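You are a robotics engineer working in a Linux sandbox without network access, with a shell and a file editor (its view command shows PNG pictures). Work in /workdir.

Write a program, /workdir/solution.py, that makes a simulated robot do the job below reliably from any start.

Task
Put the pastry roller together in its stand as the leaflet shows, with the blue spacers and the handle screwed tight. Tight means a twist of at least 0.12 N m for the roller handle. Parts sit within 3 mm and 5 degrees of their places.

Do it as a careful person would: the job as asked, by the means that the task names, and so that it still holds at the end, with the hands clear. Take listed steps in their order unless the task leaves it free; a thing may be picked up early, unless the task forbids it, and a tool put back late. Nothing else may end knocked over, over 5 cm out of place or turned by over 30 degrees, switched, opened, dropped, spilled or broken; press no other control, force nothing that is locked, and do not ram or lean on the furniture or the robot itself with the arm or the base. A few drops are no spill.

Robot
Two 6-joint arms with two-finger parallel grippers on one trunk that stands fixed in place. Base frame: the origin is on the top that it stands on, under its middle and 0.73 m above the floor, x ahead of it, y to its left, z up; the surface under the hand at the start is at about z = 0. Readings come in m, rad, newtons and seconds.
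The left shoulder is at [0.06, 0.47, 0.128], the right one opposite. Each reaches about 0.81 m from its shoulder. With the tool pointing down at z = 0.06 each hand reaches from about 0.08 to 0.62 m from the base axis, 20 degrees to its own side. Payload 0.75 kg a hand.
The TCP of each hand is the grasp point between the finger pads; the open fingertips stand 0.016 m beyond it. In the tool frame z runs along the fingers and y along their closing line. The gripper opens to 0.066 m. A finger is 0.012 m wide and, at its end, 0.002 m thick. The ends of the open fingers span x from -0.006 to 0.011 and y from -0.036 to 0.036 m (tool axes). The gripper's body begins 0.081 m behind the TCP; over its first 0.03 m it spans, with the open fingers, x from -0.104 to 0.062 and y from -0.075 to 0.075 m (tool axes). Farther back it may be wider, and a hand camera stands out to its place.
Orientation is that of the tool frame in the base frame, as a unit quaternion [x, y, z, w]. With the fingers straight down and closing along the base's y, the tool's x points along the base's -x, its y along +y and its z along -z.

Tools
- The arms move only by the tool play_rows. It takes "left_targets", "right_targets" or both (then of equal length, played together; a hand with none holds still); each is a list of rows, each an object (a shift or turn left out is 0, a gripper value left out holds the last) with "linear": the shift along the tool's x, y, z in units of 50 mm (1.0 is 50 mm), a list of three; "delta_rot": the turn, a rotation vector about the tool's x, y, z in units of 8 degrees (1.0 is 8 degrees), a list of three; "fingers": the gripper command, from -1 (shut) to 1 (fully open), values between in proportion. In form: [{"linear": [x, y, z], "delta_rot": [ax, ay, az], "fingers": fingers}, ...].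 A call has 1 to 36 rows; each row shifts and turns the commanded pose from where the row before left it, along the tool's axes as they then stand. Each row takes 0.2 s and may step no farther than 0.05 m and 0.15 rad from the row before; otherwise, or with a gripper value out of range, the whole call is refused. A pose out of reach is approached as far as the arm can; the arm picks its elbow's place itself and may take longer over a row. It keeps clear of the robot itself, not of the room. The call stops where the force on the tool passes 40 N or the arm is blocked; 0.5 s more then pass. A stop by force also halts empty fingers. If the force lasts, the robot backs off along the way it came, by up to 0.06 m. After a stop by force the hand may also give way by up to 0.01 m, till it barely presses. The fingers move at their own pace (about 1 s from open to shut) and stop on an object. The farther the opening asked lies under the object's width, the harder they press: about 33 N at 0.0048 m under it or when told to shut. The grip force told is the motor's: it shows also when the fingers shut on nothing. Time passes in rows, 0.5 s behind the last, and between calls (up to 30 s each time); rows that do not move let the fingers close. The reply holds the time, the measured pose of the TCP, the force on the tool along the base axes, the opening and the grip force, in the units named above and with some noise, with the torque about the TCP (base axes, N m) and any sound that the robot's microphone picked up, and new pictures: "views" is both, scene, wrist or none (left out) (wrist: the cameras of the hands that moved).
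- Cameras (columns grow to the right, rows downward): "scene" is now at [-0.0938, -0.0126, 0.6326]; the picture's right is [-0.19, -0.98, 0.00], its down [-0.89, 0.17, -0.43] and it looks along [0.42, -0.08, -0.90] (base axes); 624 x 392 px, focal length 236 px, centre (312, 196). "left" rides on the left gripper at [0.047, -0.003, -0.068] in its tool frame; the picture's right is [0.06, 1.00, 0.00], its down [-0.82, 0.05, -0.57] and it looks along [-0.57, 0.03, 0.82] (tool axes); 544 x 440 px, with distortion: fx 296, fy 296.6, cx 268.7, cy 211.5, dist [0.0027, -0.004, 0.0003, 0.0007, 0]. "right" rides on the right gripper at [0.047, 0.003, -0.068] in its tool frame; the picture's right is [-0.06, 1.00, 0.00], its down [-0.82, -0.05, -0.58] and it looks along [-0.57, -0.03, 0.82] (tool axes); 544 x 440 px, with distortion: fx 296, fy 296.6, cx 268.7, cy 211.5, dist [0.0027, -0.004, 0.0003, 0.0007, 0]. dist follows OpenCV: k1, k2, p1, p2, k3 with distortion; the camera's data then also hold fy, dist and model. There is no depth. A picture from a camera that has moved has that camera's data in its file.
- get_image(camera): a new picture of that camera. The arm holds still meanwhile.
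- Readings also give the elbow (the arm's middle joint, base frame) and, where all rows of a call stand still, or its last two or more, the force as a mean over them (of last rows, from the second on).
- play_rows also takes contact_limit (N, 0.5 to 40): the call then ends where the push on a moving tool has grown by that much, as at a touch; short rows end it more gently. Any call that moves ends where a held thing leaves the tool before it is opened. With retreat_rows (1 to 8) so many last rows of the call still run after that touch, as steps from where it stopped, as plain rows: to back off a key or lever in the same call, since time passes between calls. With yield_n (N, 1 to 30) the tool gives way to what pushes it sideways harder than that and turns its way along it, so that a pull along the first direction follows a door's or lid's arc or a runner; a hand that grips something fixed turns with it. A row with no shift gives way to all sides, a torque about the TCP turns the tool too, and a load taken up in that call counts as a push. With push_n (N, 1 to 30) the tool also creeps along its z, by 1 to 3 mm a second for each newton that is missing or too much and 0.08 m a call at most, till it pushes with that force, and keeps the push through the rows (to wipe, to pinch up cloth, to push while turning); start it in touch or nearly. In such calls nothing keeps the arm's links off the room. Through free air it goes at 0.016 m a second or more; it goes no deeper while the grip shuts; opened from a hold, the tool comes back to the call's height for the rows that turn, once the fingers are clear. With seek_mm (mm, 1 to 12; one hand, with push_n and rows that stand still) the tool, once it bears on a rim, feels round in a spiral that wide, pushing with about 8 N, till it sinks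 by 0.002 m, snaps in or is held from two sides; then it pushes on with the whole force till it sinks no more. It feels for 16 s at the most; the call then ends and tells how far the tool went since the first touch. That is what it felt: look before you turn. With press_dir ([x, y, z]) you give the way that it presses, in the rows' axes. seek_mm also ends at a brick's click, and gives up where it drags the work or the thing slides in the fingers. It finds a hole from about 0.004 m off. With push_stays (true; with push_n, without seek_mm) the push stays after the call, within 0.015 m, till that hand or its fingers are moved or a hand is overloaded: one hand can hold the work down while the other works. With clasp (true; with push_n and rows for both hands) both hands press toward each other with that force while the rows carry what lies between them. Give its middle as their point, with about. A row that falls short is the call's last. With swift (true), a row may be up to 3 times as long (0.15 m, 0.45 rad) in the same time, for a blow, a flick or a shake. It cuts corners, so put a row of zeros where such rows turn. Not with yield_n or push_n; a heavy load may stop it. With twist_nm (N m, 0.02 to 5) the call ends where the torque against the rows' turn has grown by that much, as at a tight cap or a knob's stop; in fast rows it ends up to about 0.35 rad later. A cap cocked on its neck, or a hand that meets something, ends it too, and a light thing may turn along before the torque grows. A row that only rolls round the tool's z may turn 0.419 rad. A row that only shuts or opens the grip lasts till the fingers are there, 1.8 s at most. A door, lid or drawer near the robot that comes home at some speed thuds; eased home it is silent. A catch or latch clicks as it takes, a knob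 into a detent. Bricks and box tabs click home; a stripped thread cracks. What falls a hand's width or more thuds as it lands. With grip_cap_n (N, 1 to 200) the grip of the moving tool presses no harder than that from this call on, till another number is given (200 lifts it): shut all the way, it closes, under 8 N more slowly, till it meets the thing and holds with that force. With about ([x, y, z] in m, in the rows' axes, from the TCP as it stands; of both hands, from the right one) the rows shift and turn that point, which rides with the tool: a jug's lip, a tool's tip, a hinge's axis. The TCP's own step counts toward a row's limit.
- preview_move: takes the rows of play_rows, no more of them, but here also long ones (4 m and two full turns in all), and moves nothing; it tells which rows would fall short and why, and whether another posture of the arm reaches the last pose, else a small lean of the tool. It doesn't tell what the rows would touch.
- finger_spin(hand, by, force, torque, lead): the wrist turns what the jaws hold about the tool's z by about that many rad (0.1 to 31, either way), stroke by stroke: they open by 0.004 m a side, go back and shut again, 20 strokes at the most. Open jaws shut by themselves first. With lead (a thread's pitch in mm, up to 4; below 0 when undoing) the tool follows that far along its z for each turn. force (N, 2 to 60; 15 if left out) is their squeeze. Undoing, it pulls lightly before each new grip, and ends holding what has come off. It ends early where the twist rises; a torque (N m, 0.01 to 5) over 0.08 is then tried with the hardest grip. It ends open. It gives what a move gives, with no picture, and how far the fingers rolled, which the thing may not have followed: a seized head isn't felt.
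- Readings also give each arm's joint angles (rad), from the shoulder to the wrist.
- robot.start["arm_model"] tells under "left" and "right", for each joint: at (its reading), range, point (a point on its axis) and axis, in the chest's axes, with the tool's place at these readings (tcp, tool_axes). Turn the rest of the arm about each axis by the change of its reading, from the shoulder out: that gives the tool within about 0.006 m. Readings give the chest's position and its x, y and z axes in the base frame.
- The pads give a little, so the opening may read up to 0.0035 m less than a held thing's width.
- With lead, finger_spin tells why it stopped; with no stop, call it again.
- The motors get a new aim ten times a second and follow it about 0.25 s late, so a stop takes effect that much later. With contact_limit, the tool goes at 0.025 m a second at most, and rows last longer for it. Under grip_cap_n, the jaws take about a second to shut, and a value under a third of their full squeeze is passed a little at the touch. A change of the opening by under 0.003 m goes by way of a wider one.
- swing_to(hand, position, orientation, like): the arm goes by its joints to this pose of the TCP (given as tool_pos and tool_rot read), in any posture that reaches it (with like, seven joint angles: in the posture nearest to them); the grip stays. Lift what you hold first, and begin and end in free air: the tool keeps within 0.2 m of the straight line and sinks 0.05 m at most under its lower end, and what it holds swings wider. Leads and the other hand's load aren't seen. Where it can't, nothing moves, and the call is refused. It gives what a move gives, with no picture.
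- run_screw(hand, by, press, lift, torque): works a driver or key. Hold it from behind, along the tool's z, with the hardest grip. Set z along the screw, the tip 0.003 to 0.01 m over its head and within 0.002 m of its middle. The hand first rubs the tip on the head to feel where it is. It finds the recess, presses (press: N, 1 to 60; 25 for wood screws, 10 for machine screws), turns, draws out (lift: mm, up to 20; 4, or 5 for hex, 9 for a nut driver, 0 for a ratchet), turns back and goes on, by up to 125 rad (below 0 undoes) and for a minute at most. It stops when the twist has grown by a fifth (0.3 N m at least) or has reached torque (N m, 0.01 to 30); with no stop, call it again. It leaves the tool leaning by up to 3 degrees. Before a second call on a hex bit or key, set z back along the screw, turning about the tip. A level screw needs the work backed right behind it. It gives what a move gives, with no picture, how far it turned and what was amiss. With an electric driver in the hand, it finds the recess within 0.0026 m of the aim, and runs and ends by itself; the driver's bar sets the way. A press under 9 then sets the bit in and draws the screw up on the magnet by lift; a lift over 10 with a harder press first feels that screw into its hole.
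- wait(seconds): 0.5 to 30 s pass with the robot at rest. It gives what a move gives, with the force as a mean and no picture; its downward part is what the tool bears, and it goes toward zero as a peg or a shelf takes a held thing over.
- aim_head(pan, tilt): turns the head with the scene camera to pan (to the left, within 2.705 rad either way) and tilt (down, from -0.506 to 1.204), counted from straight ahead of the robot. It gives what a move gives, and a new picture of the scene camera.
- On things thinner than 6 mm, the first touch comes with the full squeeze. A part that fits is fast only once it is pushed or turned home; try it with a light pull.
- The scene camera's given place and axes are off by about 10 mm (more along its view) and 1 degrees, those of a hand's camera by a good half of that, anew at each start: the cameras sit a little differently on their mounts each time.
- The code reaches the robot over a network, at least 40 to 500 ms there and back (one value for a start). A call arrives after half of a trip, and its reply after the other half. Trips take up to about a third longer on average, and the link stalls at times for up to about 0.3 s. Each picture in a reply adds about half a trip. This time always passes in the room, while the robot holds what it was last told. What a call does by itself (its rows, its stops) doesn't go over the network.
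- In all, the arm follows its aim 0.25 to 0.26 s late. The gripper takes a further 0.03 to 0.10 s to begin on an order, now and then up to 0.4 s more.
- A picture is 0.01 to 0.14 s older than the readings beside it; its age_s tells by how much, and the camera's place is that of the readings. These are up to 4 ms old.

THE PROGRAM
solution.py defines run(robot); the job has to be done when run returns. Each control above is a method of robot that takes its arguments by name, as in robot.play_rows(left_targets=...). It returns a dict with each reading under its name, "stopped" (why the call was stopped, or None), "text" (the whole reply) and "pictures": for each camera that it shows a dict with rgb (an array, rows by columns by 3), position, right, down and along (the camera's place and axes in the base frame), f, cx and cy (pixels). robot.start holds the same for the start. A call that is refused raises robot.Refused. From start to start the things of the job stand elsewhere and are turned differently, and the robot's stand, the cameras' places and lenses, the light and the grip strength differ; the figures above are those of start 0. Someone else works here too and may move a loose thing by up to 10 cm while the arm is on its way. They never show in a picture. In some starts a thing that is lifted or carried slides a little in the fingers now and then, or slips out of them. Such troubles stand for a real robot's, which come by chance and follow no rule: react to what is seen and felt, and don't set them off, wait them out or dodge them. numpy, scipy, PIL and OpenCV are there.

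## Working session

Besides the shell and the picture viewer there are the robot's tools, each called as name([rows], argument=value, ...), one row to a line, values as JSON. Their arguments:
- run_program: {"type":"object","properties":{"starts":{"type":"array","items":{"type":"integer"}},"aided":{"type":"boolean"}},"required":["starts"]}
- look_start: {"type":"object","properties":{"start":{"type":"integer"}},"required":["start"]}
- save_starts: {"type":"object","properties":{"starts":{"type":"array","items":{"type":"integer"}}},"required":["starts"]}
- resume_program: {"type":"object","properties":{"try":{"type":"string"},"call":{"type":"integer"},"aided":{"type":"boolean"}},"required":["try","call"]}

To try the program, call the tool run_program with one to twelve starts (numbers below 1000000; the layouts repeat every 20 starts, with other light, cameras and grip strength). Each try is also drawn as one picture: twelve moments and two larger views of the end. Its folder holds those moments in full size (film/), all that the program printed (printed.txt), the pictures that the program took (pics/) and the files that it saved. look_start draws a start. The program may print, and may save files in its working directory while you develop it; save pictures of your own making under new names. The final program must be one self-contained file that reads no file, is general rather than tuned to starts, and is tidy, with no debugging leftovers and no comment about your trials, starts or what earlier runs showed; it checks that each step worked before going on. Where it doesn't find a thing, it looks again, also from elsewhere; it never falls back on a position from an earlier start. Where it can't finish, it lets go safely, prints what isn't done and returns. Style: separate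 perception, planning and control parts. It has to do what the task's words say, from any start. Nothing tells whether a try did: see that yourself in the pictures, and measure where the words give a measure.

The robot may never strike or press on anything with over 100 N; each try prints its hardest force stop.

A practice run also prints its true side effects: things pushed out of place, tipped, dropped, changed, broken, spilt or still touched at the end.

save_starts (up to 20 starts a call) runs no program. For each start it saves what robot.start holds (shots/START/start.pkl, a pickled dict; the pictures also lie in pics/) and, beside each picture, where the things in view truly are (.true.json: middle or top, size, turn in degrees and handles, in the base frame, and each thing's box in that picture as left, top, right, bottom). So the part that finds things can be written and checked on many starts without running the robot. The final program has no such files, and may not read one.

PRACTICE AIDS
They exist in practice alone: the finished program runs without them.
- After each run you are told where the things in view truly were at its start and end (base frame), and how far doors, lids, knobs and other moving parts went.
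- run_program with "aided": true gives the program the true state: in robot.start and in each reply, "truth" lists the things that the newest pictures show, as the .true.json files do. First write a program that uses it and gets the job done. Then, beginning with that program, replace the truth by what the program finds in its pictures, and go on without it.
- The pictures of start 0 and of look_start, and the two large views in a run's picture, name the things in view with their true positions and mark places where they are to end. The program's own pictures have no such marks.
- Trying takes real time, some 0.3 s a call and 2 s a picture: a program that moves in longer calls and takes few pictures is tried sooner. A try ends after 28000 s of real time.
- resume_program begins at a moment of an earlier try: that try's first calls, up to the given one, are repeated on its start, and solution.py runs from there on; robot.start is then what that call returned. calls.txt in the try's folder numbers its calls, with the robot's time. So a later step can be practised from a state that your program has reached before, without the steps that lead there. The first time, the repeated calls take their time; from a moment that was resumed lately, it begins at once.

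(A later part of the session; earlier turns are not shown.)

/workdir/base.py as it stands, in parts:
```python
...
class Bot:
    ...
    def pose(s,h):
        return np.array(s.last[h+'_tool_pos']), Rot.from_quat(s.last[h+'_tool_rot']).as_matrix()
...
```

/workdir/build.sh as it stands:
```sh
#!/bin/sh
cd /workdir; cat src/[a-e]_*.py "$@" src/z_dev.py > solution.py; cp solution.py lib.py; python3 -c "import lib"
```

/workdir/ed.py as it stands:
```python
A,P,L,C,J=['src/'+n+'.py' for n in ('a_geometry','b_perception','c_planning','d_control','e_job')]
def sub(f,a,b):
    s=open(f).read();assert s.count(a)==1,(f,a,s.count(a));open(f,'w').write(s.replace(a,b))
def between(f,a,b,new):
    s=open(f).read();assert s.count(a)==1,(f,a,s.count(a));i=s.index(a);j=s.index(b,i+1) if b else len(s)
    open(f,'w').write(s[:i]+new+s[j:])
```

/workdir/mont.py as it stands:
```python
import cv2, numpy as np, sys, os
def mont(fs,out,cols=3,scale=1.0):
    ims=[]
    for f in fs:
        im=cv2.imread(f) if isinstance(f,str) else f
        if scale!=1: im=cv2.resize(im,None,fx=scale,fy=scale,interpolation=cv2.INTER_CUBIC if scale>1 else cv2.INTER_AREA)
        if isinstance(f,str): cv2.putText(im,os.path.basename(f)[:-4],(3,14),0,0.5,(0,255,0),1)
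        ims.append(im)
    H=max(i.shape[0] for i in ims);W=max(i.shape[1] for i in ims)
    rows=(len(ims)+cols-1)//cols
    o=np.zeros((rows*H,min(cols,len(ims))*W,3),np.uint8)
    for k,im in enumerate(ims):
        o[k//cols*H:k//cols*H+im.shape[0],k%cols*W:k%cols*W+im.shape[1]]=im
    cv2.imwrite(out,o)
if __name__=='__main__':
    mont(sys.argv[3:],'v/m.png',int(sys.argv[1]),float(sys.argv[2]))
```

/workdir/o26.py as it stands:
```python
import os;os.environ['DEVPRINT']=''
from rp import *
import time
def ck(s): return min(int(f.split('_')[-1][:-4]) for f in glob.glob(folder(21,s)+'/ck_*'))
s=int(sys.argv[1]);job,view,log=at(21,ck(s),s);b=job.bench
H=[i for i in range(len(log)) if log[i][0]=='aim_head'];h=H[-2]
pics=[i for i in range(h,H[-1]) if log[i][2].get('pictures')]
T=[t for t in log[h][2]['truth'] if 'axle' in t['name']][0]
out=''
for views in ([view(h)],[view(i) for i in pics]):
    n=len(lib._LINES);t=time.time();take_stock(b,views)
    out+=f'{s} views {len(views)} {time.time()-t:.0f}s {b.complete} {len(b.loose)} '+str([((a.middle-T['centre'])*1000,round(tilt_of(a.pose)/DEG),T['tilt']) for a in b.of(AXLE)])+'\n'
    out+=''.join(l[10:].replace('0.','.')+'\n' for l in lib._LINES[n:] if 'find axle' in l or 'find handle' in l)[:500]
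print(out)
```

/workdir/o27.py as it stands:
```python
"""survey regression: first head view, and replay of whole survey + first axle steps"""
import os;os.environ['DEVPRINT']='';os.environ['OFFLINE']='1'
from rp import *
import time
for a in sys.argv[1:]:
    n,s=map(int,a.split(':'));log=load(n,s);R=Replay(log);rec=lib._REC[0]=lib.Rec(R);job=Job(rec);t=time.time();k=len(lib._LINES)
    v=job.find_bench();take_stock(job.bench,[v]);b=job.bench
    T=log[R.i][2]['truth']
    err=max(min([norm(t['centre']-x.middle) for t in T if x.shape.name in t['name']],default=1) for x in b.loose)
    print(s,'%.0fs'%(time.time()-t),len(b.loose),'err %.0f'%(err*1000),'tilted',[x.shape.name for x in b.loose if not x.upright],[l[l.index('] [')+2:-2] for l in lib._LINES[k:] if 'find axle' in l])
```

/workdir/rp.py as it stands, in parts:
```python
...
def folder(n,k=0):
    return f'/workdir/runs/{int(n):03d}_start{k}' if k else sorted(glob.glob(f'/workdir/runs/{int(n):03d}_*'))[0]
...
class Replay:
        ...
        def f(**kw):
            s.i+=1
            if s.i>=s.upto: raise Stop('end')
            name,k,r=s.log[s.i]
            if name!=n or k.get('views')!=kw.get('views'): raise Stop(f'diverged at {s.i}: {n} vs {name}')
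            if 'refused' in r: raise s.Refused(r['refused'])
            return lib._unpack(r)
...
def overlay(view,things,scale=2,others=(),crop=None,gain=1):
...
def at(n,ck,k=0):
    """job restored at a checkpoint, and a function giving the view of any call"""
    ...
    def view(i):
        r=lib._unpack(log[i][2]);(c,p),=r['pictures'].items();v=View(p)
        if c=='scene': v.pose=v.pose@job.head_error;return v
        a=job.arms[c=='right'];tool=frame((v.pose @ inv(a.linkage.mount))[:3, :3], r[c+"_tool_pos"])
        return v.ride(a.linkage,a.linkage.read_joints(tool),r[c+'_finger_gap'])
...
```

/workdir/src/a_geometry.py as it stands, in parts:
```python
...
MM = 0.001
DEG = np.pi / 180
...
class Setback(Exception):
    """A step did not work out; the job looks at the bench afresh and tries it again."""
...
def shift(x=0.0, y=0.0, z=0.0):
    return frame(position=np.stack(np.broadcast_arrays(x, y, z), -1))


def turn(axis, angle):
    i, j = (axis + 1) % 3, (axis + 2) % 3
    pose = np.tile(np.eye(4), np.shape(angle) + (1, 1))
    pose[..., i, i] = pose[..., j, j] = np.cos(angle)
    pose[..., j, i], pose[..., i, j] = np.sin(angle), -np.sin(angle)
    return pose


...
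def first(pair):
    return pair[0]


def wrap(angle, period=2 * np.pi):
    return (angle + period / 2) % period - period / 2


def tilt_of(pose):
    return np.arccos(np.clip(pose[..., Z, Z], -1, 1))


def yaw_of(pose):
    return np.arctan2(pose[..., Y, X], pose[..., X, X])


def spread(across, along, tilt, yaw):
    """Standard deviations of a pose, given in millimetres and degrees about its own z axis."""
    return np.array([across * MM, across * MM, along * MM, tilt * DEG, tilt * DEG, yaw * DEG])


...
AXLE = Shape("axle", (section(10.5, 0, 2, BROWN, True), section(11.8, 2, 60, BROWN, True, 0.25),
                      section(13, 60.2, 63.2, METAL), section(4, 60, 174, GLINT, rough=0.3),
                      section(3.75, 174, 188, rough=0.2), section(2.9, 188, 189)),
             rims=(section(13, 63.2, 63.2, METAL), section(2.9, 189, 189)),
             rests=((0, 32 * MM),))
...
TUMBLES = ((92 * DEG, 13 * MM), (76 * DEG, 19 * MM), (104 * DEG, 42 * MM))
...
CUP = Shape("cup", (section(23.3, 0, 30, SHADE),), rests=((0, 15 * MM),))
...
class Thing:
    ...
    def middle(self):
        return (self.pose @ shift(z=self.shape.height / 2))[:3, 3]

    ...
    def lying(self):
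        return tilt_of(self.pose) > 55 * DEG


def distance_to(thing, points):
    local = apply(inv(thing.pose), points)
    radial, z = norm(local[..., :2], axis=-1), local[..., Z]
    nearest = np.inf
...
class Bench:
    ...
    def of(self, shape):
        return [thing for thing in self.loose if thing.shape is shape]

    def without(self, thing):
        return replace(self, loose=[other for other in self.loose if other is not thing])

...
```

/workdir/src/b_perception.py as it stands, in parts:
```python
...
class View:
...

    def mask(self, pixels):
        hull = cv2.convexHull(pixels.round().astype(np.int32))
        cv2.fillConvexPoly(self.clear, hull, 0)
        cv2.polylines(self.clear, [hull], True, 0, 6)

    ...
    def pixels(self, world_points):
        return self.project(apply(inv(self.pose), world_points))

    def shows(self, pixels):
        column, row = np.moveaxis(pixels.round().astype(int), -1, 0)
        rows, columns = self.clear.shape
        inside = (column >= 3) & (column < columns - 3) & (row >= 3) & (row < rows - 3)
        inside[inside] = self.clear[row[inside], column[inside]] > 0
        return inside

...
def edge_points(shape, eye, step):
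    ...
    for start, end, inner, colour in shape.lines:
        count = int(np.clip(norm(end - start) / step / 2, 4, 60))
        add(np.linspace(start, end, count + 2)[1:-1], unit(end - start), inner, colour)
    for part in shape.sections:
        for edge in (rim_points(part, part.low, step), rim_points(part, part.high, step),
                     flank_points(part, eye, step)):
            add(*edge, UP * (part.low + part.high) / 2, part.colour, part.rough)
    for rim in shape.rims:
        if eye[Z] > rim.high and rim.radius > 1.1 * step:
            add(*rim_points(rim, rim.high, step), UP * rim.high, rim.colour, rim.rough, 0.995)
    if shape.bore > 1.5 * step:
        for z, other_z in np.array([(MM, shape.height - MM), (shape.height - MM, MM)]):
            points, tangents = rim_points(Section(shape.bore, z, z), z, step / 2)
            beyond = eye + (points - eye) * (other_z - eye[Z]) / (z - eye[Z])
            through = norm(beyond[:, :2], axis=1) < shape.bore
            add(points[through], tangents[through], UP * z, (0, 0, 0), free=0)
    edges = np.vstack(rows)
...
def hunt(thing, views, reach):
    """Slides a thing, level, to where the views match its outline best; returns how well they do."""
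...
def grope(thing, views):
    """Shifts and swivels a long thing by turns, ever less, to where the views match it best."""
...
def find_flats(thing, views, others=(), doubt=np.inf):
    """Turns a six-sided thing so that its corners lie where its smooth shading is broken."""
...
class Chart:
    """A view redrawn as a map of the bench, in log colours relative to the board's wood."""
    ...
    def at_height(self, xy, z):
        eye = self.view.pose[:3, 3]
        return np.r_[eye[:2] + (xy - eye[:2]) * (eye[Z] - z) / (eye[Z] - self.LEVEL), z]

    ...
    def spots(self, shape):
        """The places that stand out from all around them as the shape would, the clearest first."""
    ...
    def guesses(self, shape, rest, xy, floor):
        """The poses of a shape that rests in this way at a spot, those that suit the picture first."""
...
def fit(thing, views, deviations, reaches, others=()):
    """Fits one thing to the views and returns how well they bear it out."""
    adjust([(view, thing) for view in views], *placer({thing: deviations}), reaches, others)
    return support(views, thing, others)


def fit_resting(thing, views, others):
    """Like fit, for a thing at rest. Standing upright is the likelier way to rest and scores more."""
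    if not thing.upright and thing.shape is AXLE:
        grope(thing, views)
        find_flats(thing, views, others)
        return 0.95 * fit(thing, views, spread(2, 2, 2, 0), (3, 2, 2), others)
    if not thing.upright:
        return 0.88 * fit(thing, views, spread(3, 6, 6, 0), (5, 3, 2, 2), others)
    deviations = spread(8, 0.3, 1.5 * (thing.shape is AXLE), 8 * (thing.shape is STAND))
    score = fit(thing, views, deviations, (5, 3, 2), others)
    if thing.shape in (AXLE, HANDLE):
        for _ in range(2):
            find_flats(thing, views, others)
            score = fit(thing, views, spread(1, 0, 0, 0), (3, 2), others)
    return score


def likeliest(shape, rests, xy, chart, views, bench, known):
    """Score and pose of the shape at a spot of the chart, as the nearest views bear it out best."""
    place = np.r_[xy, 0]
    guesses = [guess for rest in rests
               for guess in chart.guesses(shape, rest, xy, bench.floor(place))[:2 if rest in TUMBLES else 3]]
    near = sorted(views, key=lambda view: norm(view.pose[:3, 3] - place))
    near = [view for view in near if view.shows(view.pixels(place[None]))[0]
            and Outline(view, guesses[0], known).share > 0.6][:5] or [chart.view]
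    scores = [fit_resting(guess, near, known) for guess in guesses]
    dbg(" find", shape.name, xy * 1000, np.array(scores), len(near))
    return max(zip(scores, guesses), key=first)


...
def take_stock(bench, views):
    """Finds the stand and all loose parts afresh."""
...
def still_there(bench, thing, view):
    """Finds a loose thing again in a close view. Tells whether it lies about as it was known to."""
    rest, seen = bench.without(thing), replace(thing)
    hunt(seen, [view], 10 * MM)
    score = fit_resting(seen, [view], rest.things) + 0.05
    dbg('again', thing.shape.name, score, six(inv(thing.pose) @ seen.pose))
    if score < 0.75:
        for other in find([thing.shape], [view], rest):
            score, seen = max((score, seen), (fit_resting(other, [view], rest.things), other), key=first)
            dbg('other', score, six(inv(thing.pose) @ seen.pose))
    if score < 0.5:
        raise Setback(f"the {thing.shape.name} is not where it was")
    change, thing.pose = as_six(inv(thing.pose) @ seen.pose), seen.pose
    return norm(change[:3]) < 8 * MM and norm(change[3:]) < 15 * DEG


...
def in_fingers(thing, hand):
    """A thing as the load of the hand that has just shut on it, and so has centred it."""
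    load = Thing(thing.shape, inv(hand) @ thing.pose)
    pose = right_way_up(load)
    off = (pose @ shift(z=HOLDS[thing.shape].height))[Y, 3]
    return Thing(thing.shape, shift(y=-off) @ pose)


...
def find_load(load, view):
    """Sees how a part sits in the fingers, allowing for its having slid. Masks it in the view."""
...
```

View /workdir/v/m.png

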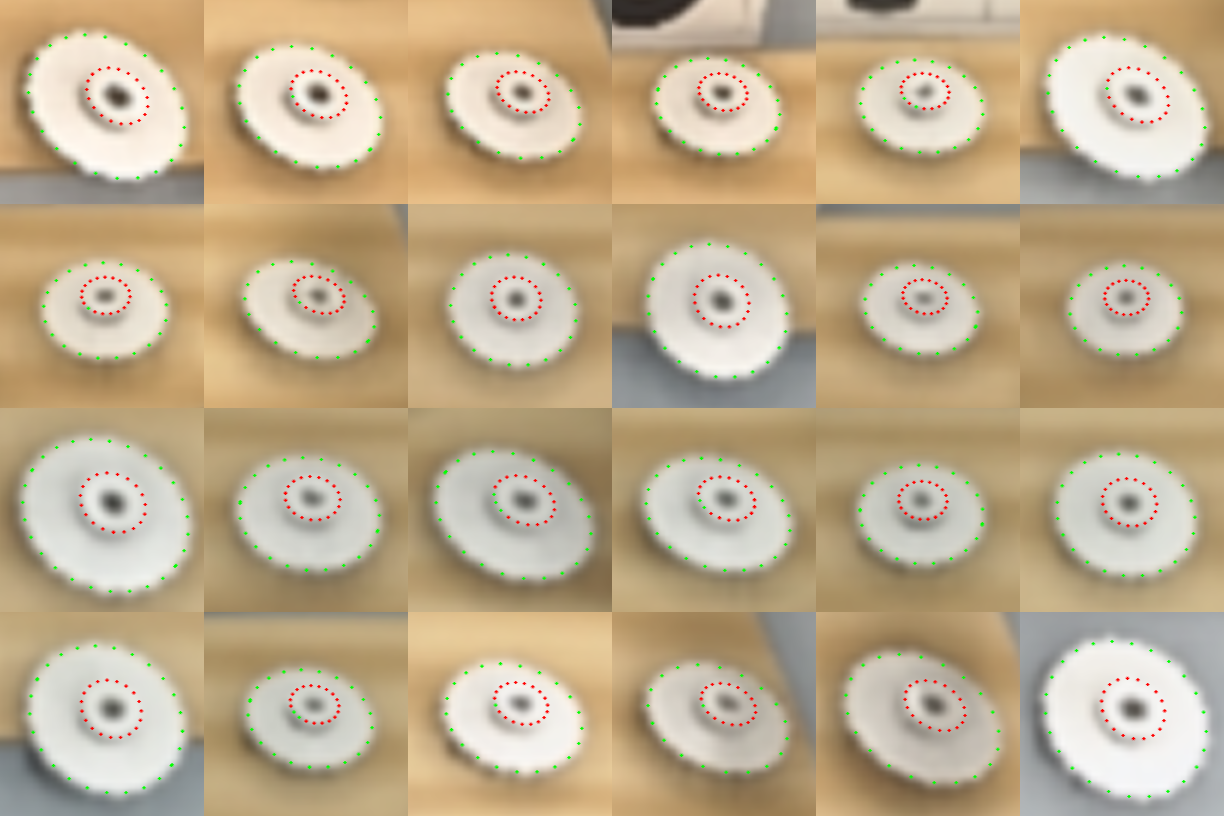

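```bash
cd /workdir && python3 - <<'E'
from ed import *
sub(P,"rim.radius > 1.1 * step","rim.radius > 2.3 * step")
E
./build.sh; export OMP_NUM_THREADS=1; python3 o27.py 20:43 20:45 20:47 20:48 20:50 20:51 20:52 20:53 20:55 20:59 18:20 18:21 18:22 21:73 21:75 > v/a.txt & python3 o27.py 19:24 19:29 19:30 19:33 19:34 19:39 21:56 21:57 21:58 21:61 21:62 21:65 21:68 21:70  > v/b.txt; wait; cat v/a.txt v/b.txt | sed 's/0\././g' | cut -c1-170;  for s in 58 61 73 75 62; do python3 o26.py $s > v/o$s.txt 2>&1 & done; wait; grep -h views v/o58.txt v/o61.txt v/o73.txt v/o75.txt v/o62.txt
```

```text
43 4s 12 err 9 tilted [] ['[.7  .69 .68]', '[.43 .33 .41]']
45 4s 12 err 116 tilted [] ['[.7  .74 .7 ]', '[.52 .52 .52]']
47 4s 12 err 46 tilted ['handle'] ['[.62 .69 .67]', '[.3  .28 .3 ]']
48 5s 12 err 15 tilted [] ['[.64 .63 .63]', '[.41 .39 .42]']
50 5s 12 err 18 tilted [] ['[.66 .62 .63]', '[.35 .35 .34]']
51 5s 12 err 117 tilted [] ['[.73 .73 .71]', '[.41 .4  .41]']
52 5s 12 err 122 tilted [] ['[.72 .71 .7 ]', '[.27 .27 .25]']
53 5s 12 err 17 tilted [] ['[.67 .73 .75]', '[.37 .35 .33]']
55 4s 12 err 17 tilted [] ['[.67 .63 .68]', '[.19 .17 .17]']
59 4s 12 err 28 tilted ['handle'] ['[.59 .54 .59]', '[.33 .39 .38]']
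20 4s 12 err 49 tilted [] ['[.66 .69 .68]', '[.52 .51 .48]']
21 5s 12 err 11 tilted [] ['[.48 .55 .48]', '[.52 .52 .57]']
22 5s 12 err 20 tilted [] ['[.65 .68 .65]', '[.41 .42 .4 ]']
73 5s 12 err 14 tilted [] ['[.78 .71 .64]', '[.25 .3  .28]']
75 6s 12 err 25 tilted [] ['[.67 .64 .6 ]', '[.09 .09 .05]']
24 5s 12 err 34 tilted [] ['[.65 .65 .65]', '[.28 .32 .3 ]']
29 4s 12 err 28 tilted ['handle'] ['[.68 .66 .7 ]', '[.29 .29 .29]']
30 4s 12 err 18 tilted [] ['[.76 .68 .74]', '[.33 .33 .33]']
33 5s 12 err 16 tilted [] ['[.47 .43 .58]', '[.36 .36 .36]']
34 5s 12 err 123 tilted [] ['[.61 .61 .62]', '[.66 .58 .64]']
39 5s 11 err 10 tilted [] ['[.7  .69 .78]', '[.43 .43 .41]']
56 5s 12 err 12 tilted [] ['[.51 .49 .66]', '[.52 .52 .53]']
57 5s 12 err 34 tilted [] ['[.68 .64 .67]', '[.51 .46 .44]', '[.02 .02 .02]']
58 5s 12 err 19 tilted [] ['[.67 .75 .75]', '[.5  .54 .52]', '[.   .   .02]']
61 4s 12 err 28 tilted [] ['[.6  .58 .65]', '[.57 .61 .64]']
62 4s 12 err 38 tilted ['handle'] ['[.61 .59 .56]', '[.51 .48 .36]']
65 4s 12 err 131 tilted [] ['[.69 .6  .53]', '[.48 .51 .46]']
68 4s 12 err 37 tilted ['handle'] ['[.68 .69 .72]', '[.51 .51 .52]']
70 5s 12 err 20 tilted [] ['[.67 .67 .68]', '[.33 .33 .33]']
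58 views 1 25s True 12 [(array([  2.1 , -12.5 ,   2.14]), 91, 89)]
58 views 9 105s True 12 [(array([  1.8 , -16.51,   1.5 ]), 90, 89)]
61 views 1 11s True 12 [(array([ -29.56, -253.68,   63.47]), 1, 78)]
61 views 9 269s False 11 []
73 views 1 27s True 12 [(array([0.84, 4.83, 7.48]), 81, 82)]
73 views 9 119s True 12 [(array([2.16, 6.18, 1.04]), 82, 82)]
75 views 1 28s True 12 [(array([  9.6 ,  16.23, -17.77]), 111, 109)]
75 views 9 118s True 12 [(array([-2.1 , 11.14, -1.3 ]), 109, 109)]
62 views 1 26s True 12 [(array([ -5.88, -10.77,  25.31]), 98, 89)]
62 views 9 101s True 12 [(array([13.75,  4.66,  0.43]), 89, 89)]
```

```bash
cd /workdir && python3 - <<'E'
from ed import *
sub(P,"rim.radius > 2.3 * step","rim.radius - shape.bore > 1.1 * step")
E
./build.sh; export OMP_NUM_THREADS=1; cat > o29.py <<'E'
from rp import *
def ck(s): return min(int(f.split('_')[-1][:-4]) for f in glob.glob(folder(21,s)+'/ck_*'))
s=61;job,view,log=at(21,ck(s),s);b=job.bench
H=[i for i in range(len(log)) if log[i][0]=='aim_head'];h=H[-2]
V=[view(i) for i in range(h,H[-1]) if log[i][2].get('pictures')]
b=b.without(b.of(AXLE)[0]);known=[t for t in b.things if t.shape is not CUP]
chart=Chart(V[0],b.board,known);ims=[]
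for c,xy in chart.spots(AXLE)[:1]:
    for rest in TUMBLES:
        G=chart.guesses(AXLE,rest,xy,.009);print([round(yaw_of(g.pose@turn(Y,-np.pi/2))/DEG) for g in G[:8]])
    sc,t=likeliest(AXLE,TUMBLES,xy,chart,V,b,known)
    for v in V:
        p=v.pixels(np.array([[.44,.11,.03]]))[0]
        if v.shows(p[None])[0] or 1: ims.append(overlay(v,[t],2,crop=(*np.clip(p,0,400),200,200)))
mont(ims,'v/m.png',3)
E
python3 o29.py
```

```text
[-140, -150, 0, -50, 160, -90, -80, 80]
[-150, -100, 160, 170, 150, 0, 180, 80]
[-120, -80, -130, -140, 0, 180, -70, -90]
[47]  find axle [374. 114.] [0.12 0.09 0.13 0.15 0.06 0.12] 5
```

View /workdir/v/m.png

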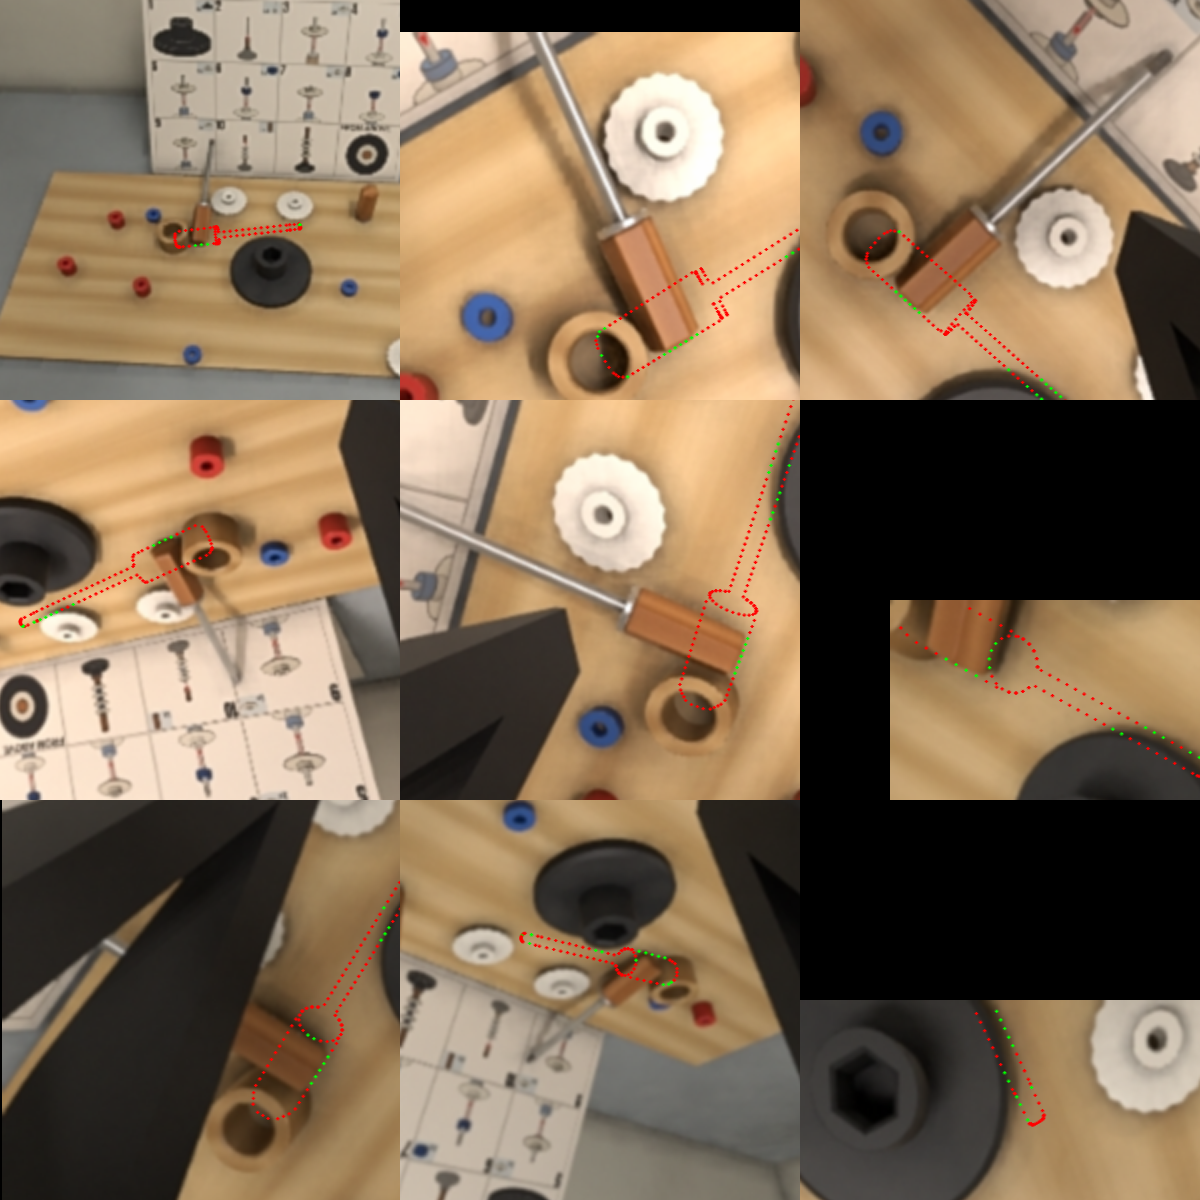

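```bash
cd /workdir && python3 - <<'E'
from ed import *
between(P,"    def guesses(","def fit(thing",'''    def guesses(self, shape, rest, xy, floor):
        """The poses of a shape that rests in this way at a spot, those that suit the picture first."""
        (tilt, height), scored = rest, []
        step, reach = (5 if shape is AXLE else 15, 24 * MM) if tilt and shape.hexagonal else (15, 9 * MM)
        for yaw in np.arange(0, 360 if tilt else 60 if shape.hexagonal else 1, step) * DEG:
            pose = turn(Z, yaw) @ turn(Y, tilt) @ shift(z=-shape.rests[0][1])
            thing = Thing(shape, shift(*self.at_height(xy, floor + height)) @ pose)
            scored.append((hunt(thing, [self.view], reach), thing))
        if tilt:
            scored = [scored[i - 1] for i in range(len(scored))
                      if scored[i - 1][0] >= max(scored[i - 2][0], scored[i][0])]
        return [thing for _, thing in sorted(scored, key=first, reverse=True)]


''')
E
./build.sh; export OMP_NUM_THREADS=1; for s in 58 61 73 75 62; do python3 o26.py $s > v/o$s.txt 2>&1 & done; wait; grep -h views v/o58.txt v/o61.txt v/o73.txt v/o75.txt v/o62.txt; cat v/o61.txt | cut -c1-100
```

```text
58 views 1 34s True 12 [(array([  1.01, -13.43,   3.07]), 90, 89)]
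58 views 9 116s True 12 [(array([  3.47, -10.23,  -0.89]), 90, 89)]
61 views 1 26s False 11 []
61 views 9 151s True 12 [(array([-5.4 , -2.54, -1.17]), 79, 78)]
73 views 1 36s True 12 [(array([3.24, 5.92, 3.34]), 80, 82)]
73 views 9 133s True 12 [(array([2.14, 6.19, 1.04]), 82, 82)]
75 views 1 35s True 12 [(array([-6.3 , 16.49,  6.93]), 69, 109)]
75 views 9 136s True 12 [(array([-2.08, 11.06, -1.11]), 109, 109)]
62 views 1 31s True 12 [(array([-1.39, -6.65, 19.08]), 98, 89)]
62 views 9 94s True 12 [(array([13.74,  4.67,  0.32]), 89, 89)]
61 views 1 26s False 11 []
 axle [ 454. -152.] [.48 .47 .49] 1
 axle [374. 114.] [.32 .31 .27] 1
 handle [ 454. -152.] [.63 .63 .63 .52 .61 .25] 1
 handle [374. 114.] [.46 .54 .54 .52 .63 .43] 1
 axle [ 454. -152.] [.42 .42 .41 .41 .44 .45] 1
 axle [374. 114.] [.3  .22 .32 .42 .34 .2 ] 1
61 views 9 151s True 12 [(array([-5.4 , -2.54, -1.17]), 79, 78)]
 axle [ 454. -152.] [.22 .26 .27] 5
 axle [374. 114.] [.09 .13 .15] 5
 handle [ 454. -152.] [.7  .72 .71 .08 .15 .13] 5
 handle [374. 114.] [.18 .13 .15 .58 .69 .15] 5
 axle [ 454. -152.] [.06 .09 .24 .21 .13 .25] 5
 axle [374. 114.] [.14 .13 .07 .07 .09 .15] 5
 axle [384. 114.] [.18 .21 .2 ] 5
 axle [384. 114.] [.47 .25 .57 .21 .48 .15] 5
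```

```bash
cd /workdir && for s in 56 57 65 68; do echo == $s; grep -v " find \| stock \|settle\|down " runs/021_start$s/dbg.txt | cut -c1-120 | awk '/DROPPED axle/{p=1} p{print} /CHECKPOINT add_part 1/{exit}'; done
```

```text
== 56
[65] DROPPED axle
[65] SETBACK dropped axle
[67] fetch axle left True [336.75 162.3  103.39] 2.73 tilt -27.00 28.00 [-0.69  0.06  2.02 -0.42  0.77  1.15]
[69] again axle 0.55 [-0.12 -0.77 -0.56  1.14  0.1  19.  ]
[69] other 0.85 [-1.77 -0.02  0.46  1.14  2.19 15.98]
[69] fetch axle left True [339.19 162.25 103.86] 0.80 tilt -27.00 28.00 [-0.67  0.08  1.99 -0.45  0.8   1.15]
[71] again axle 0.93 [ 0.2  -0.19 -0.15 -0.12  0.07 -0.  ]
[73] again axle 0.92 [ 0.03  0.39 -0.25  0.51 -0.42  1.  ]
[79] gap 7.00 32.8
[81] load 0.93 [-0.03 -0.36  0.25 -0.33  0.22 -0.04] gap 7.00
[83] load 0.80 [-0.31 -0.53 -0.91  0.13 -0.15  0.61] gap 7.00
[83] stand 0.68 [-0.5   0.13  0.    0.    0.   -0.01]
[85] load 0.82 [ 0.31  0.41  1.2  -0.43  0.39  0.51] gap 7.00
[100] in place axle 0.93 [ 0.21 -0.18  0.14  0.28 -0.01 -7.36] 0.00
[100] CHECKPOINT add_part 1 real 213 t 251
== 57
[62] DROPPED axle
[62] SETBACK dropped axle
[64] fetch axle left True [203.13 115.23  27.76] 86.73 tilt -55.00 28.00 [-1.34  0.15  2.19  0.78  0.62  1.58]
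[66] again axle 0.58 [ 1.17 -0.65  0.59  0.8   1.24  0.  ]
[68] again axle 0.56 [ 0.53 -0.02 -0.4   0.06  1.16  0.  ]
[73] gap 7.10 32.9
[75] load 0.58 [-1.43  1.12 -0.07  0.79  1.39 -2.19] gap 7.10
[77] load 0.61 [ 1.16 -0.49  0.16 -0.3  -0.94 -0.36] gap 7.10
[77] stand 0.48 [-0.4   0.92  0.    0.    0.    2.68]
[77] stand 0.45 [-0.89  0.96  0.    0.    0.    3.  ]
[77] stand 0.63 [-1.52  1.83  0.    0.    0.    1.15]
[79] load 0.62 [-0.14  0.13  0.35  0.06 -0.5   0.28] gap 7.10
[87] load 0.60 [-0.47 -0.19  0.38 -0.14 -0.23  0.9 ] gap 7.10
[90] load 0.64 [ 0.99 -0.02  0.34  0.04 -1.26 -0.52] gap 7.10
[92] load 0.67 [ 0.12  0.23 -0.27  0.1   0.41 -0.16] gap 7.10
[92] stand 0.47 [ 0.43 -1.12  0.    0.    0.    3.3 ]
[92] stand 0.57 [ 1.12 -1.25  0.    0.    0.    5.31]
[92] stand 0.57 [ 1.21 -1.3   0.    0.    0.    5.39]
[94] load 0.58 [-0.91 -0.03  0.28 -0.02  0.07  0.24] gap 7.10
[104] load 0.58 [-0.99  0.12  0.54  0.04  0.13  7.41] gap 6.70
[107] load 0.64 [ 0.39 -0.12 -0.06 -0.02 -0.31 -0.77] gap 6.80
[109] load 0.66 [ 5.31 -0.51  1.03 -0.16 -4.   -0.62] gap 6.80
[109] stand 0.58 [ 0.14 -0.21  0.    0.    0.    5.2 ]
[109] stand 0.58 [ 0.14 -0.21  0.    0.    0.    5.2 ]
[109] stand 0.58 [ 0.14 -0.21  0.    0.    0.    5.2 ]
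[111] load 0.62 [-1.28  0.27 -0.02  0.    0.57  1.32] gap 6.80
[117] load 0.58 [-0.35 -0.58  0.39 -0.7   0.26  0.49] gap 6.80
[120] load 0.56 [-12.7    3.9  -47.48   1.65   5.4   -0.08] gap 6.80
[122] load 0.69 [-0.9   0.11  1.72  0.01  0.03  0.02] gap 6.80
[122] stand 0.38 [-0.42 -0.53  0.    0.    0.    1.5 ]
[122] stand 0.38 [-0.47 -0.51  0.    0.    0.    1.06]
[122] stand 0.38 [-0.42 -0.53  0.    0.    0.    1.5 ]
[122] SETBACK the stand is not where it was
[124] load 0.63 [-3.83  0.42  1.33  0.15  1.51 -0.02] gap 6.80
[154] stand 0.94 [-0.02  0.02  0.    0.    0.   -0.34]
[154] in place axle 0.17 [ -6.08  -2.1    1.29   0.05  -0.01 -20.01] 0.00
[154] in place axle 0.13 [ 0.34 -3.38 -0.15 -0.2  -0.2  20.  ] 0.00
[154] in place axle 0.08 [ -0.12  -3.77   0.07   0.02   0.02 -37.  ] 0.49
[154] fetch axle left True [327.1  102.21 103.15] 0.06 tilt -27.00 28.00 [-0.78  0.18  1.85 -0.46  0.8   0.89]
[158] again axle 0.82 [ 0.86  0.5  -0.48  0.99 -1.6  -0.  ]
[160] again axle 0.90 [-0.2  -0.47 -0.02 -0.18  0.    2.  ]
[164] gap 6.60 33.1
[166] load 0.83 [ 0.58  0.31 -0.01  0.2  -0.49 -1.23] gap 6.60
[168] load 0.75 [-0.93 -0.76  0.5  -0.72  1.07  0.46] gap 6.60
[168] stand 0.60 [-0.6  -0.18  0.    0.    0.   -0.34]
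[170] load 0.76 [ 0.48  0.31 -1.47  0.75 -1.39 -0.21] gap 6.60
[180] in place axle 0.91 [  0.45  -0.12  -0.03   0.2   -0.07 -30.71] 0.00
[180] CHECKPOINT add_part 1 real 438 t 468
== 65
[60] DROPPED axle
[60] SETBACK dropped axle
[62] fetch axle right True [ 168.59 -124.61   30.73] 84.79 tilt -55.00 28.00 [ 1.53  0.13  2.23 -0.87  0.66 -1.92]
[65] again axle 0.55 [ 0.77  2.63  1.14 -0.7   0.59 -0.  ]
[67] again axle 0.75 [ 0.3   0.02 -1.69 -0.72  3.01  0.  ]
[70] gap 7.10 32.9
[72] load 0.66 [-0.22  0.13  0.63  0.08 -0.42  3.4 ] gap 7.10
[74] load 0.56 [ 1.62  0.31 -0.4   0.09 -0.11 -3.52] gap 7.10
[74] stand 0.68 [-2.08 -0.6   0.    0.    0.   -2.31]
[76] load 0.61 [-1.52 -0.2  -0.12 -0.17  1.21  0.02] gap 7.10
[84] load 0.58 [-1.8   1.34  0.57  1.15  0.5  -0.67] gap 7.10
[87] load 0.65 [ 0.56 -0.56 -0.02 -0.45 -0.37 -0.07] gap 7.10
[89] load 0.65 [-0.16  0.1   0.2   0.12 -0.42  0.35] gap 7.10
[89] stand 0.62 [-0.19 -1.02  0.    0.    0.   -2.95]
[91] load 0.66 [-0.24 -0.32 -0.08 -0.19  0.28  0.13] gap 7.10
[102] load 0.65 [-1.05  0.12  0.37  0.2   0.34 -1.49] gap 7.10
[105] load 0.64 [ 0.78 -0.47  0.13 -0.4  -0.61  0.58] gap 7.10
[107] load 0.68 [ 0.05 -0.17  0.04 -0.08 -0.2  -0.51] gap 7.10
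[107] stand 0.63 [ 0.21  0.69  0.    0.    0.   -3.59]
[109] load 0.75 [-0.63 -0.13 -0.04 -0.1   0.48  0.72] gap 7.10
[114] load 0.64 [ 0.97 -0.19  1.3   0.04 -1.43 -1.17] gap 7.10
[117] load 0.60 [-1.66 -0.34 -0.31 -0.41  1.48  0.22] gap 7.10
[119] load 0.63 [-0.33  0.09  0.25  0.29 -0.63  0.27] gap 7.10
[119] stand 0.60 [ 0.29  0.42  0.    0.    0.   -3.28]
[119] stand 0.60 [ 0.29  0.42  0.    0.    0.   -3.28]
[119] stand 0.60 [ 0.29  0.42  0.    0.    0.   -3.28]
[121] load 0.54 [-1.43 -0.41 -0.36 -0.58  1.82  0.43] gap 7.10
[126] load 0.61 [ 0.55 -0.81  0.87 -0.72  0.2  -0.63] gap 7.10
[129] load 0.59 [ 0.55 -0.56 -0.07 -0.3  -0.52  0.26] gap 7.10
[131] load 0.56 [-1.12  0.    0.11 -0.06  0.72  0.39] gap 7.10
[131] stand 0.55 [ 0.15 -0.49  0.    0.    0.   -1.09]
[131] stand 0.54 [ 0.07 -0.51  0.    0.    0.   -0.77]
[131] stand 0.55 [ 0.15 -0.49  0.    0.    0.   -1.09]
[133] load 0.59 [-9.02 -1.31  1.96 -1.24  8.39 -1.19] gap 7.10
[145] in place axle 0.93 [ -0.03   1.55  -1.06  -0.39   0.18 -20.  ] 0.00
[145] CHECKPOINT add_part 1 real 336 t 337
== 68
[62] DROPPED axle
[62] SETBACK dropped axle
[64] load 0.62 [  5.19   9.32 -29.01   4.62  -2.14  -2.7 ] gap 7.40
[70] fetch axle left True [334.21 160.28 103.46] 1.37 tilt -27.00 28.00 [-0.69  0.1   1.95 -0.5   0.86  1.32]
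[72] again axle 0.92 [ 2.25 -0.24 -0.29  0.64  0.86 18.  ]
[72] fetch axle left True [338.15 160.67 103.23] 0.91 tilt -27.00 28.00 [-0.68  0.11  1.95 -0.5   0.86  1.27]
[74] again axle 0.91 [ 0.55  1.    0.72  0.24 -0.25 23.  ]
[74] fetch axle left True [338.   161.21 103.96] 1.25 tilt -27.00 28.00 [-0.67  0.14  1.9  -0.51  0.93  1.39]
[76] again axle 0.96 [ 1.68  0.14  0.76  0.03 -0.89  5.  ]
[78] again axle 0.91 [-2.6  -0.04 -0.45 -0.24  1.61 -3.  ]
[80] gap 6.90 23.7
[82] load 0.84 [-1.71 -1.22  0.2  -1.07  1.78  1.27] gap 6.90
[84] load 0.85 [ 1.47  0.68  0.26  0.34 -0.7  -1.07] gap 6.90
[84] stand 0.55 [-0.25 -0.11  0.    0.    0.    2.72]
[84] stand 0.53 [-0.29 -0.09  0.    0.    0.    2.69]
[84] stand 0.55 [-0.25 -0.11  0.    0.    0.    2.72]
[86] load 0.68 [ 0.83  0.37  0.69  0.06  0.   -2.42] gap 6.90
[95] in place axle 0.94 [-0.41 -0.41 -0.33 -0.04  0.03  6.53] 0.00
[95] CHECKPOINT add_part 1 real 228 t 249
```

```bash
cd /workdir && cat > o30.py <<'E'
import os;os.environ['DEVPRINT']=''
from rp import *
def ck(s): return min(int(f.split('_')[-1][:-4]) for f in glob.glob(folder(21,s)+'/ck_*'))
ims=[]
for s,h0,ag,tk,calls in ((57,64,(66,68),73,(75,77,79,90,92,94,107,109,111,120)),(65,62,(65,67),70,(72,74,76,87,89,91,105,107,109,121)),(75,63,(65,67,69),74,(76,78,80))):
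    job,view,log=at(21,ck(s),s);b=job.bench
    h=[i for i in range(h0+1) if log[i][0]=='aim_head'][-1]
    take_stock(b,[view(h)]);ax=b.of(AXLE)[0]
    for c in ag:
        v=view(c);still_there(b,ax,v);T=[t for t in log[c][2]['truth'] if 'axle' in t['name']][0]
        print(s,c,lib._LINES[-1][5:],'z %.0f/%.0f tilt %.0f/%d'%(ax.middle[2]*1000,T['centre'][2]*1000,tilt_of(ax.pose)/DEG,T['tilt']))
    ims.append(overlay(v,[ax],2,crop=(262,150,130,300)))
    n=list(log[c][2]['pictures'])[0];arm=job.arms[n=='right'];arm.reply=log[tk][2];L=in_fingers(ax,arm.hand)
    for c in calls:
        v=view(c)
        try: find_load(L,v)
        except Setback as e: print(e)
        w=Thing(AXLE,v.pose@v.linkage.jaws@L.pose);T=[t for t in log[c][2]['truth'] if 'axle' in t['name']][0]
        print(' ',c,lib._LINES[-1].split()[2],((w.pose@shift(z=.03))[:2,3]-T['centre'][:2])*1000,'dz %.1f tilt %.0f/%d yaw %.0f'%((w.middle[2]-T['centre'][2])*1000,tilt_of(w.pose)/DEG,T['tilt'],wrap(yaw_of(w.pose)/DEG-T['yaw'],60)))
        if c==calls[2]: ims.append(overlay(view(c),[w],2,crop=(262,150,130,300)))
mont(ims,'v/m.png',6,0.85)
E
python3 o30.py
```

```text
Still running in the background as job /tmp/bash_jobs.1000/99c0f392cd20 (pid 27875).
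```

View /workdir/v/m.png

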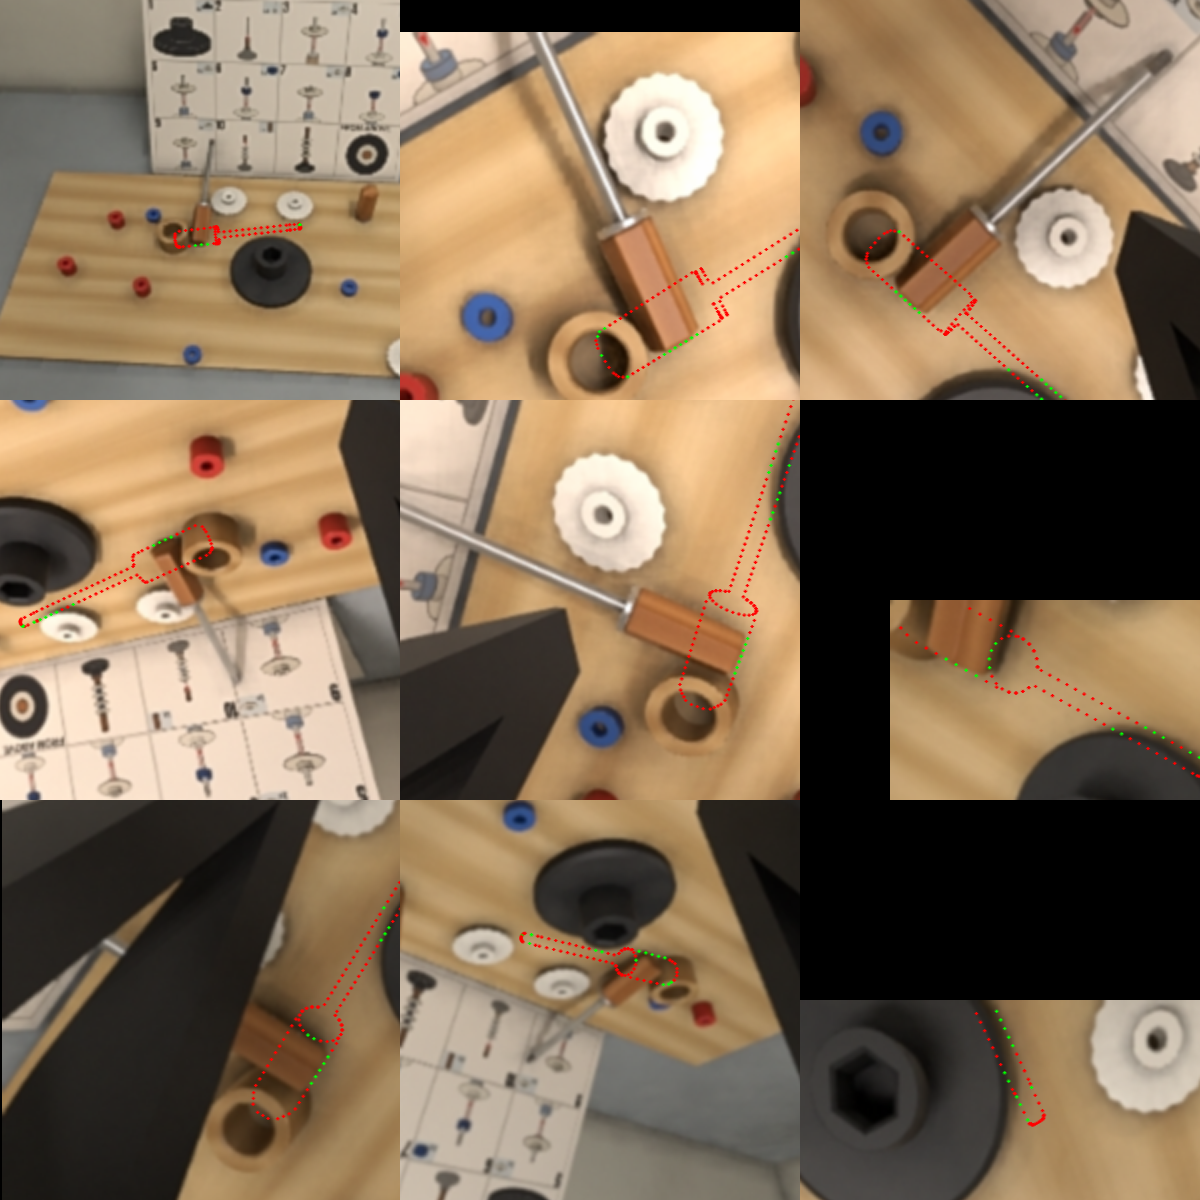

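```bash
cd /workdir; ps aux | grep o30 | head -3; free -m | head -2; J=/tmp/bash_jobs.1000/99c0f392cd20; pkill -INT -f "python3 o30.py"; sleep 8; cat $J/stdout | cut -c1-150; tail -25 $J/stderr | cut -c1-150
```

```text
agent    27903  0.0  0.0   4320  2628 ?        S    19:44   0:00 grep o30
               total        used        free      shared  buff/cache   available
Mem:            3984         623        3222          13         371        3360
```

```bash
cd /workdir && python3 - <<'E'
from ed import *
sub(P,'''    def mask(self, pixels):''','''    def shrunk(self, factor):
        small = copy(self)
        small.image, small.clear = (cv2.resize(layer, None, fx=factor, fy=factor, interpolation=cv2.INTER_AREA)
                                    for layer in (self.image, self.clear))
        small.focal, small.centre = self.focal * factor, (self.centre + 0.5) * factor - 0.5
        return small

    def mask(self, pixels):''')
sub(P,'''        for yaw in np.arange(0, 360 if tilt else 60 if shape.hexagonal else 1, step) * DEG:
            pose = turn(Z, yaw) @ turn(Y, tilt) @ shift(z=-shape.rests[0][1])
            thing = Thing(shape, shift(*self.at_height(xy, floor + height)) @ pose)
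            scored.append((hunt(thing, [self.view], reach), thing))
''','''        place = self.at_height(xy, floor + height)
        pixels = reach * self.view.focal[0] / norm(self.view.pose[:3, 3] - place)
        view = self.view.shrunk(np.clip(15 / pixels, 0.1, 1))
        for yaw in np.arange(0, 360 if tilt else 60 if shape.hexagonal else 1, step) * DEG:
            thing = Thing(shape, shift(*place) @ turn(Z, yaw) @ turn(Y, tilt) @ shift(z=-shape.rests[0][1]))
            scored.append((hunt(thing, [view], reach), thing))
''')
sub(P,'''    if not thing.upright and thing.shape is AXLE:
        grope(thing, views)
        find_flats(thing, views, others)
        return 0.95 * fit(thing, views, spread(2, 2, 2, 0), (3, 2, 2), others)
''','''    if thing.tumbled:
        find_flats(thing, views, others)
        return 0.95 * fit(thing, views, spread(1, 2, 0.5, 0), (5, 3, 2), others)
''')
sub(P,'''    scores = [fit_resting(guess, near, known) for guess in guesses]
''','''    for guess in guesses:
        if guess.tumbled:
            grope(guess, near)
    scores = [fit_resting(guess, near, known) for guess in guesses]
''')
sub(P,"    if score < 0.75:\n","    if score < 0.75 and not thing.tumbled:\n")
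sub(P,"    if score < 0.5:\n        raise Setback(f\"the {thing.shape.name} is not where","    if score < (0.4 if thing.tumbled else 0.5):\n        raise Setback(f\"the {thing.shape.name} is not where")
sub(A,'''        return tilt_of(self.pose) > 55 * DEG
''','''        return tilt_of(self.pose) > 55 * DEG

    @property
    def tumbled(self):
        return self.shape is AXLE and tilt_of(self.pose) > 30 * DEG
''')
E
./build.sh;  export OMP_NUM_THREADS=1; python3 -u o30.py 2>&1 | cut -c1-150
```

```text
57 66 again axle 0.59 [-0.89  0.16  1.93  1.46  0.55 11.  ] z 30/23 tilt 84/89
57 68 again axle 0.56 [ 0.85  0.05 -1.03 -0.1   0.67 10.  ] z 28/23 tilt 85/89
  75 0.58 [ 53.99 -27.65] dz 2.8 tilt 88/89 yaw -24
  77 0.65 [-4.59  3.4 ] dz -2.3 tilt 3/1 yaw -1
  79 0.62 [-3.77  4.3 ] dz -2.2 tilt 1/1 yaw -0
  90 0.64 [-3.3  5.7] dz -1.5 tilt 1/2 yaw -2
  92 0.69 [-2.6   4.82] dz -2.3 tilt 0/2 yaw -1
  94 0.60 [-4.35  7.23] dz -2.1 tilt 0/2 yaw -1
  107 0.65 [-2.86  6.1 ] dz -2.0 tilt 1/3 yaw -0
  109 0.60 [-2.72  7.8 ] dz -1.7 tilt 0/3 yaw -2
  111 0.66 [-5.97 12.19] dz -1.6 tilt 5/8 yaw -1
  120 0.56 [-11.9    9.73] dz -1.5 tilt 5/8 yaw -1
Traceback (most recent call last):
  File "/workdir/o30.py", line 10, in <module>
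    v=view(c);still_there(b,ax,v);T=[t for t in log[c][2]['truth'] if 'axle' in t['name']][0]
              ~~~~~~~~~~~^^^^^^^^
  File "/workdir/lib.py", line 930, in still_there
    raise Setback(f"the {thing.shape.name} is not where it was")
lib.Setback: the axle is not where it was
```

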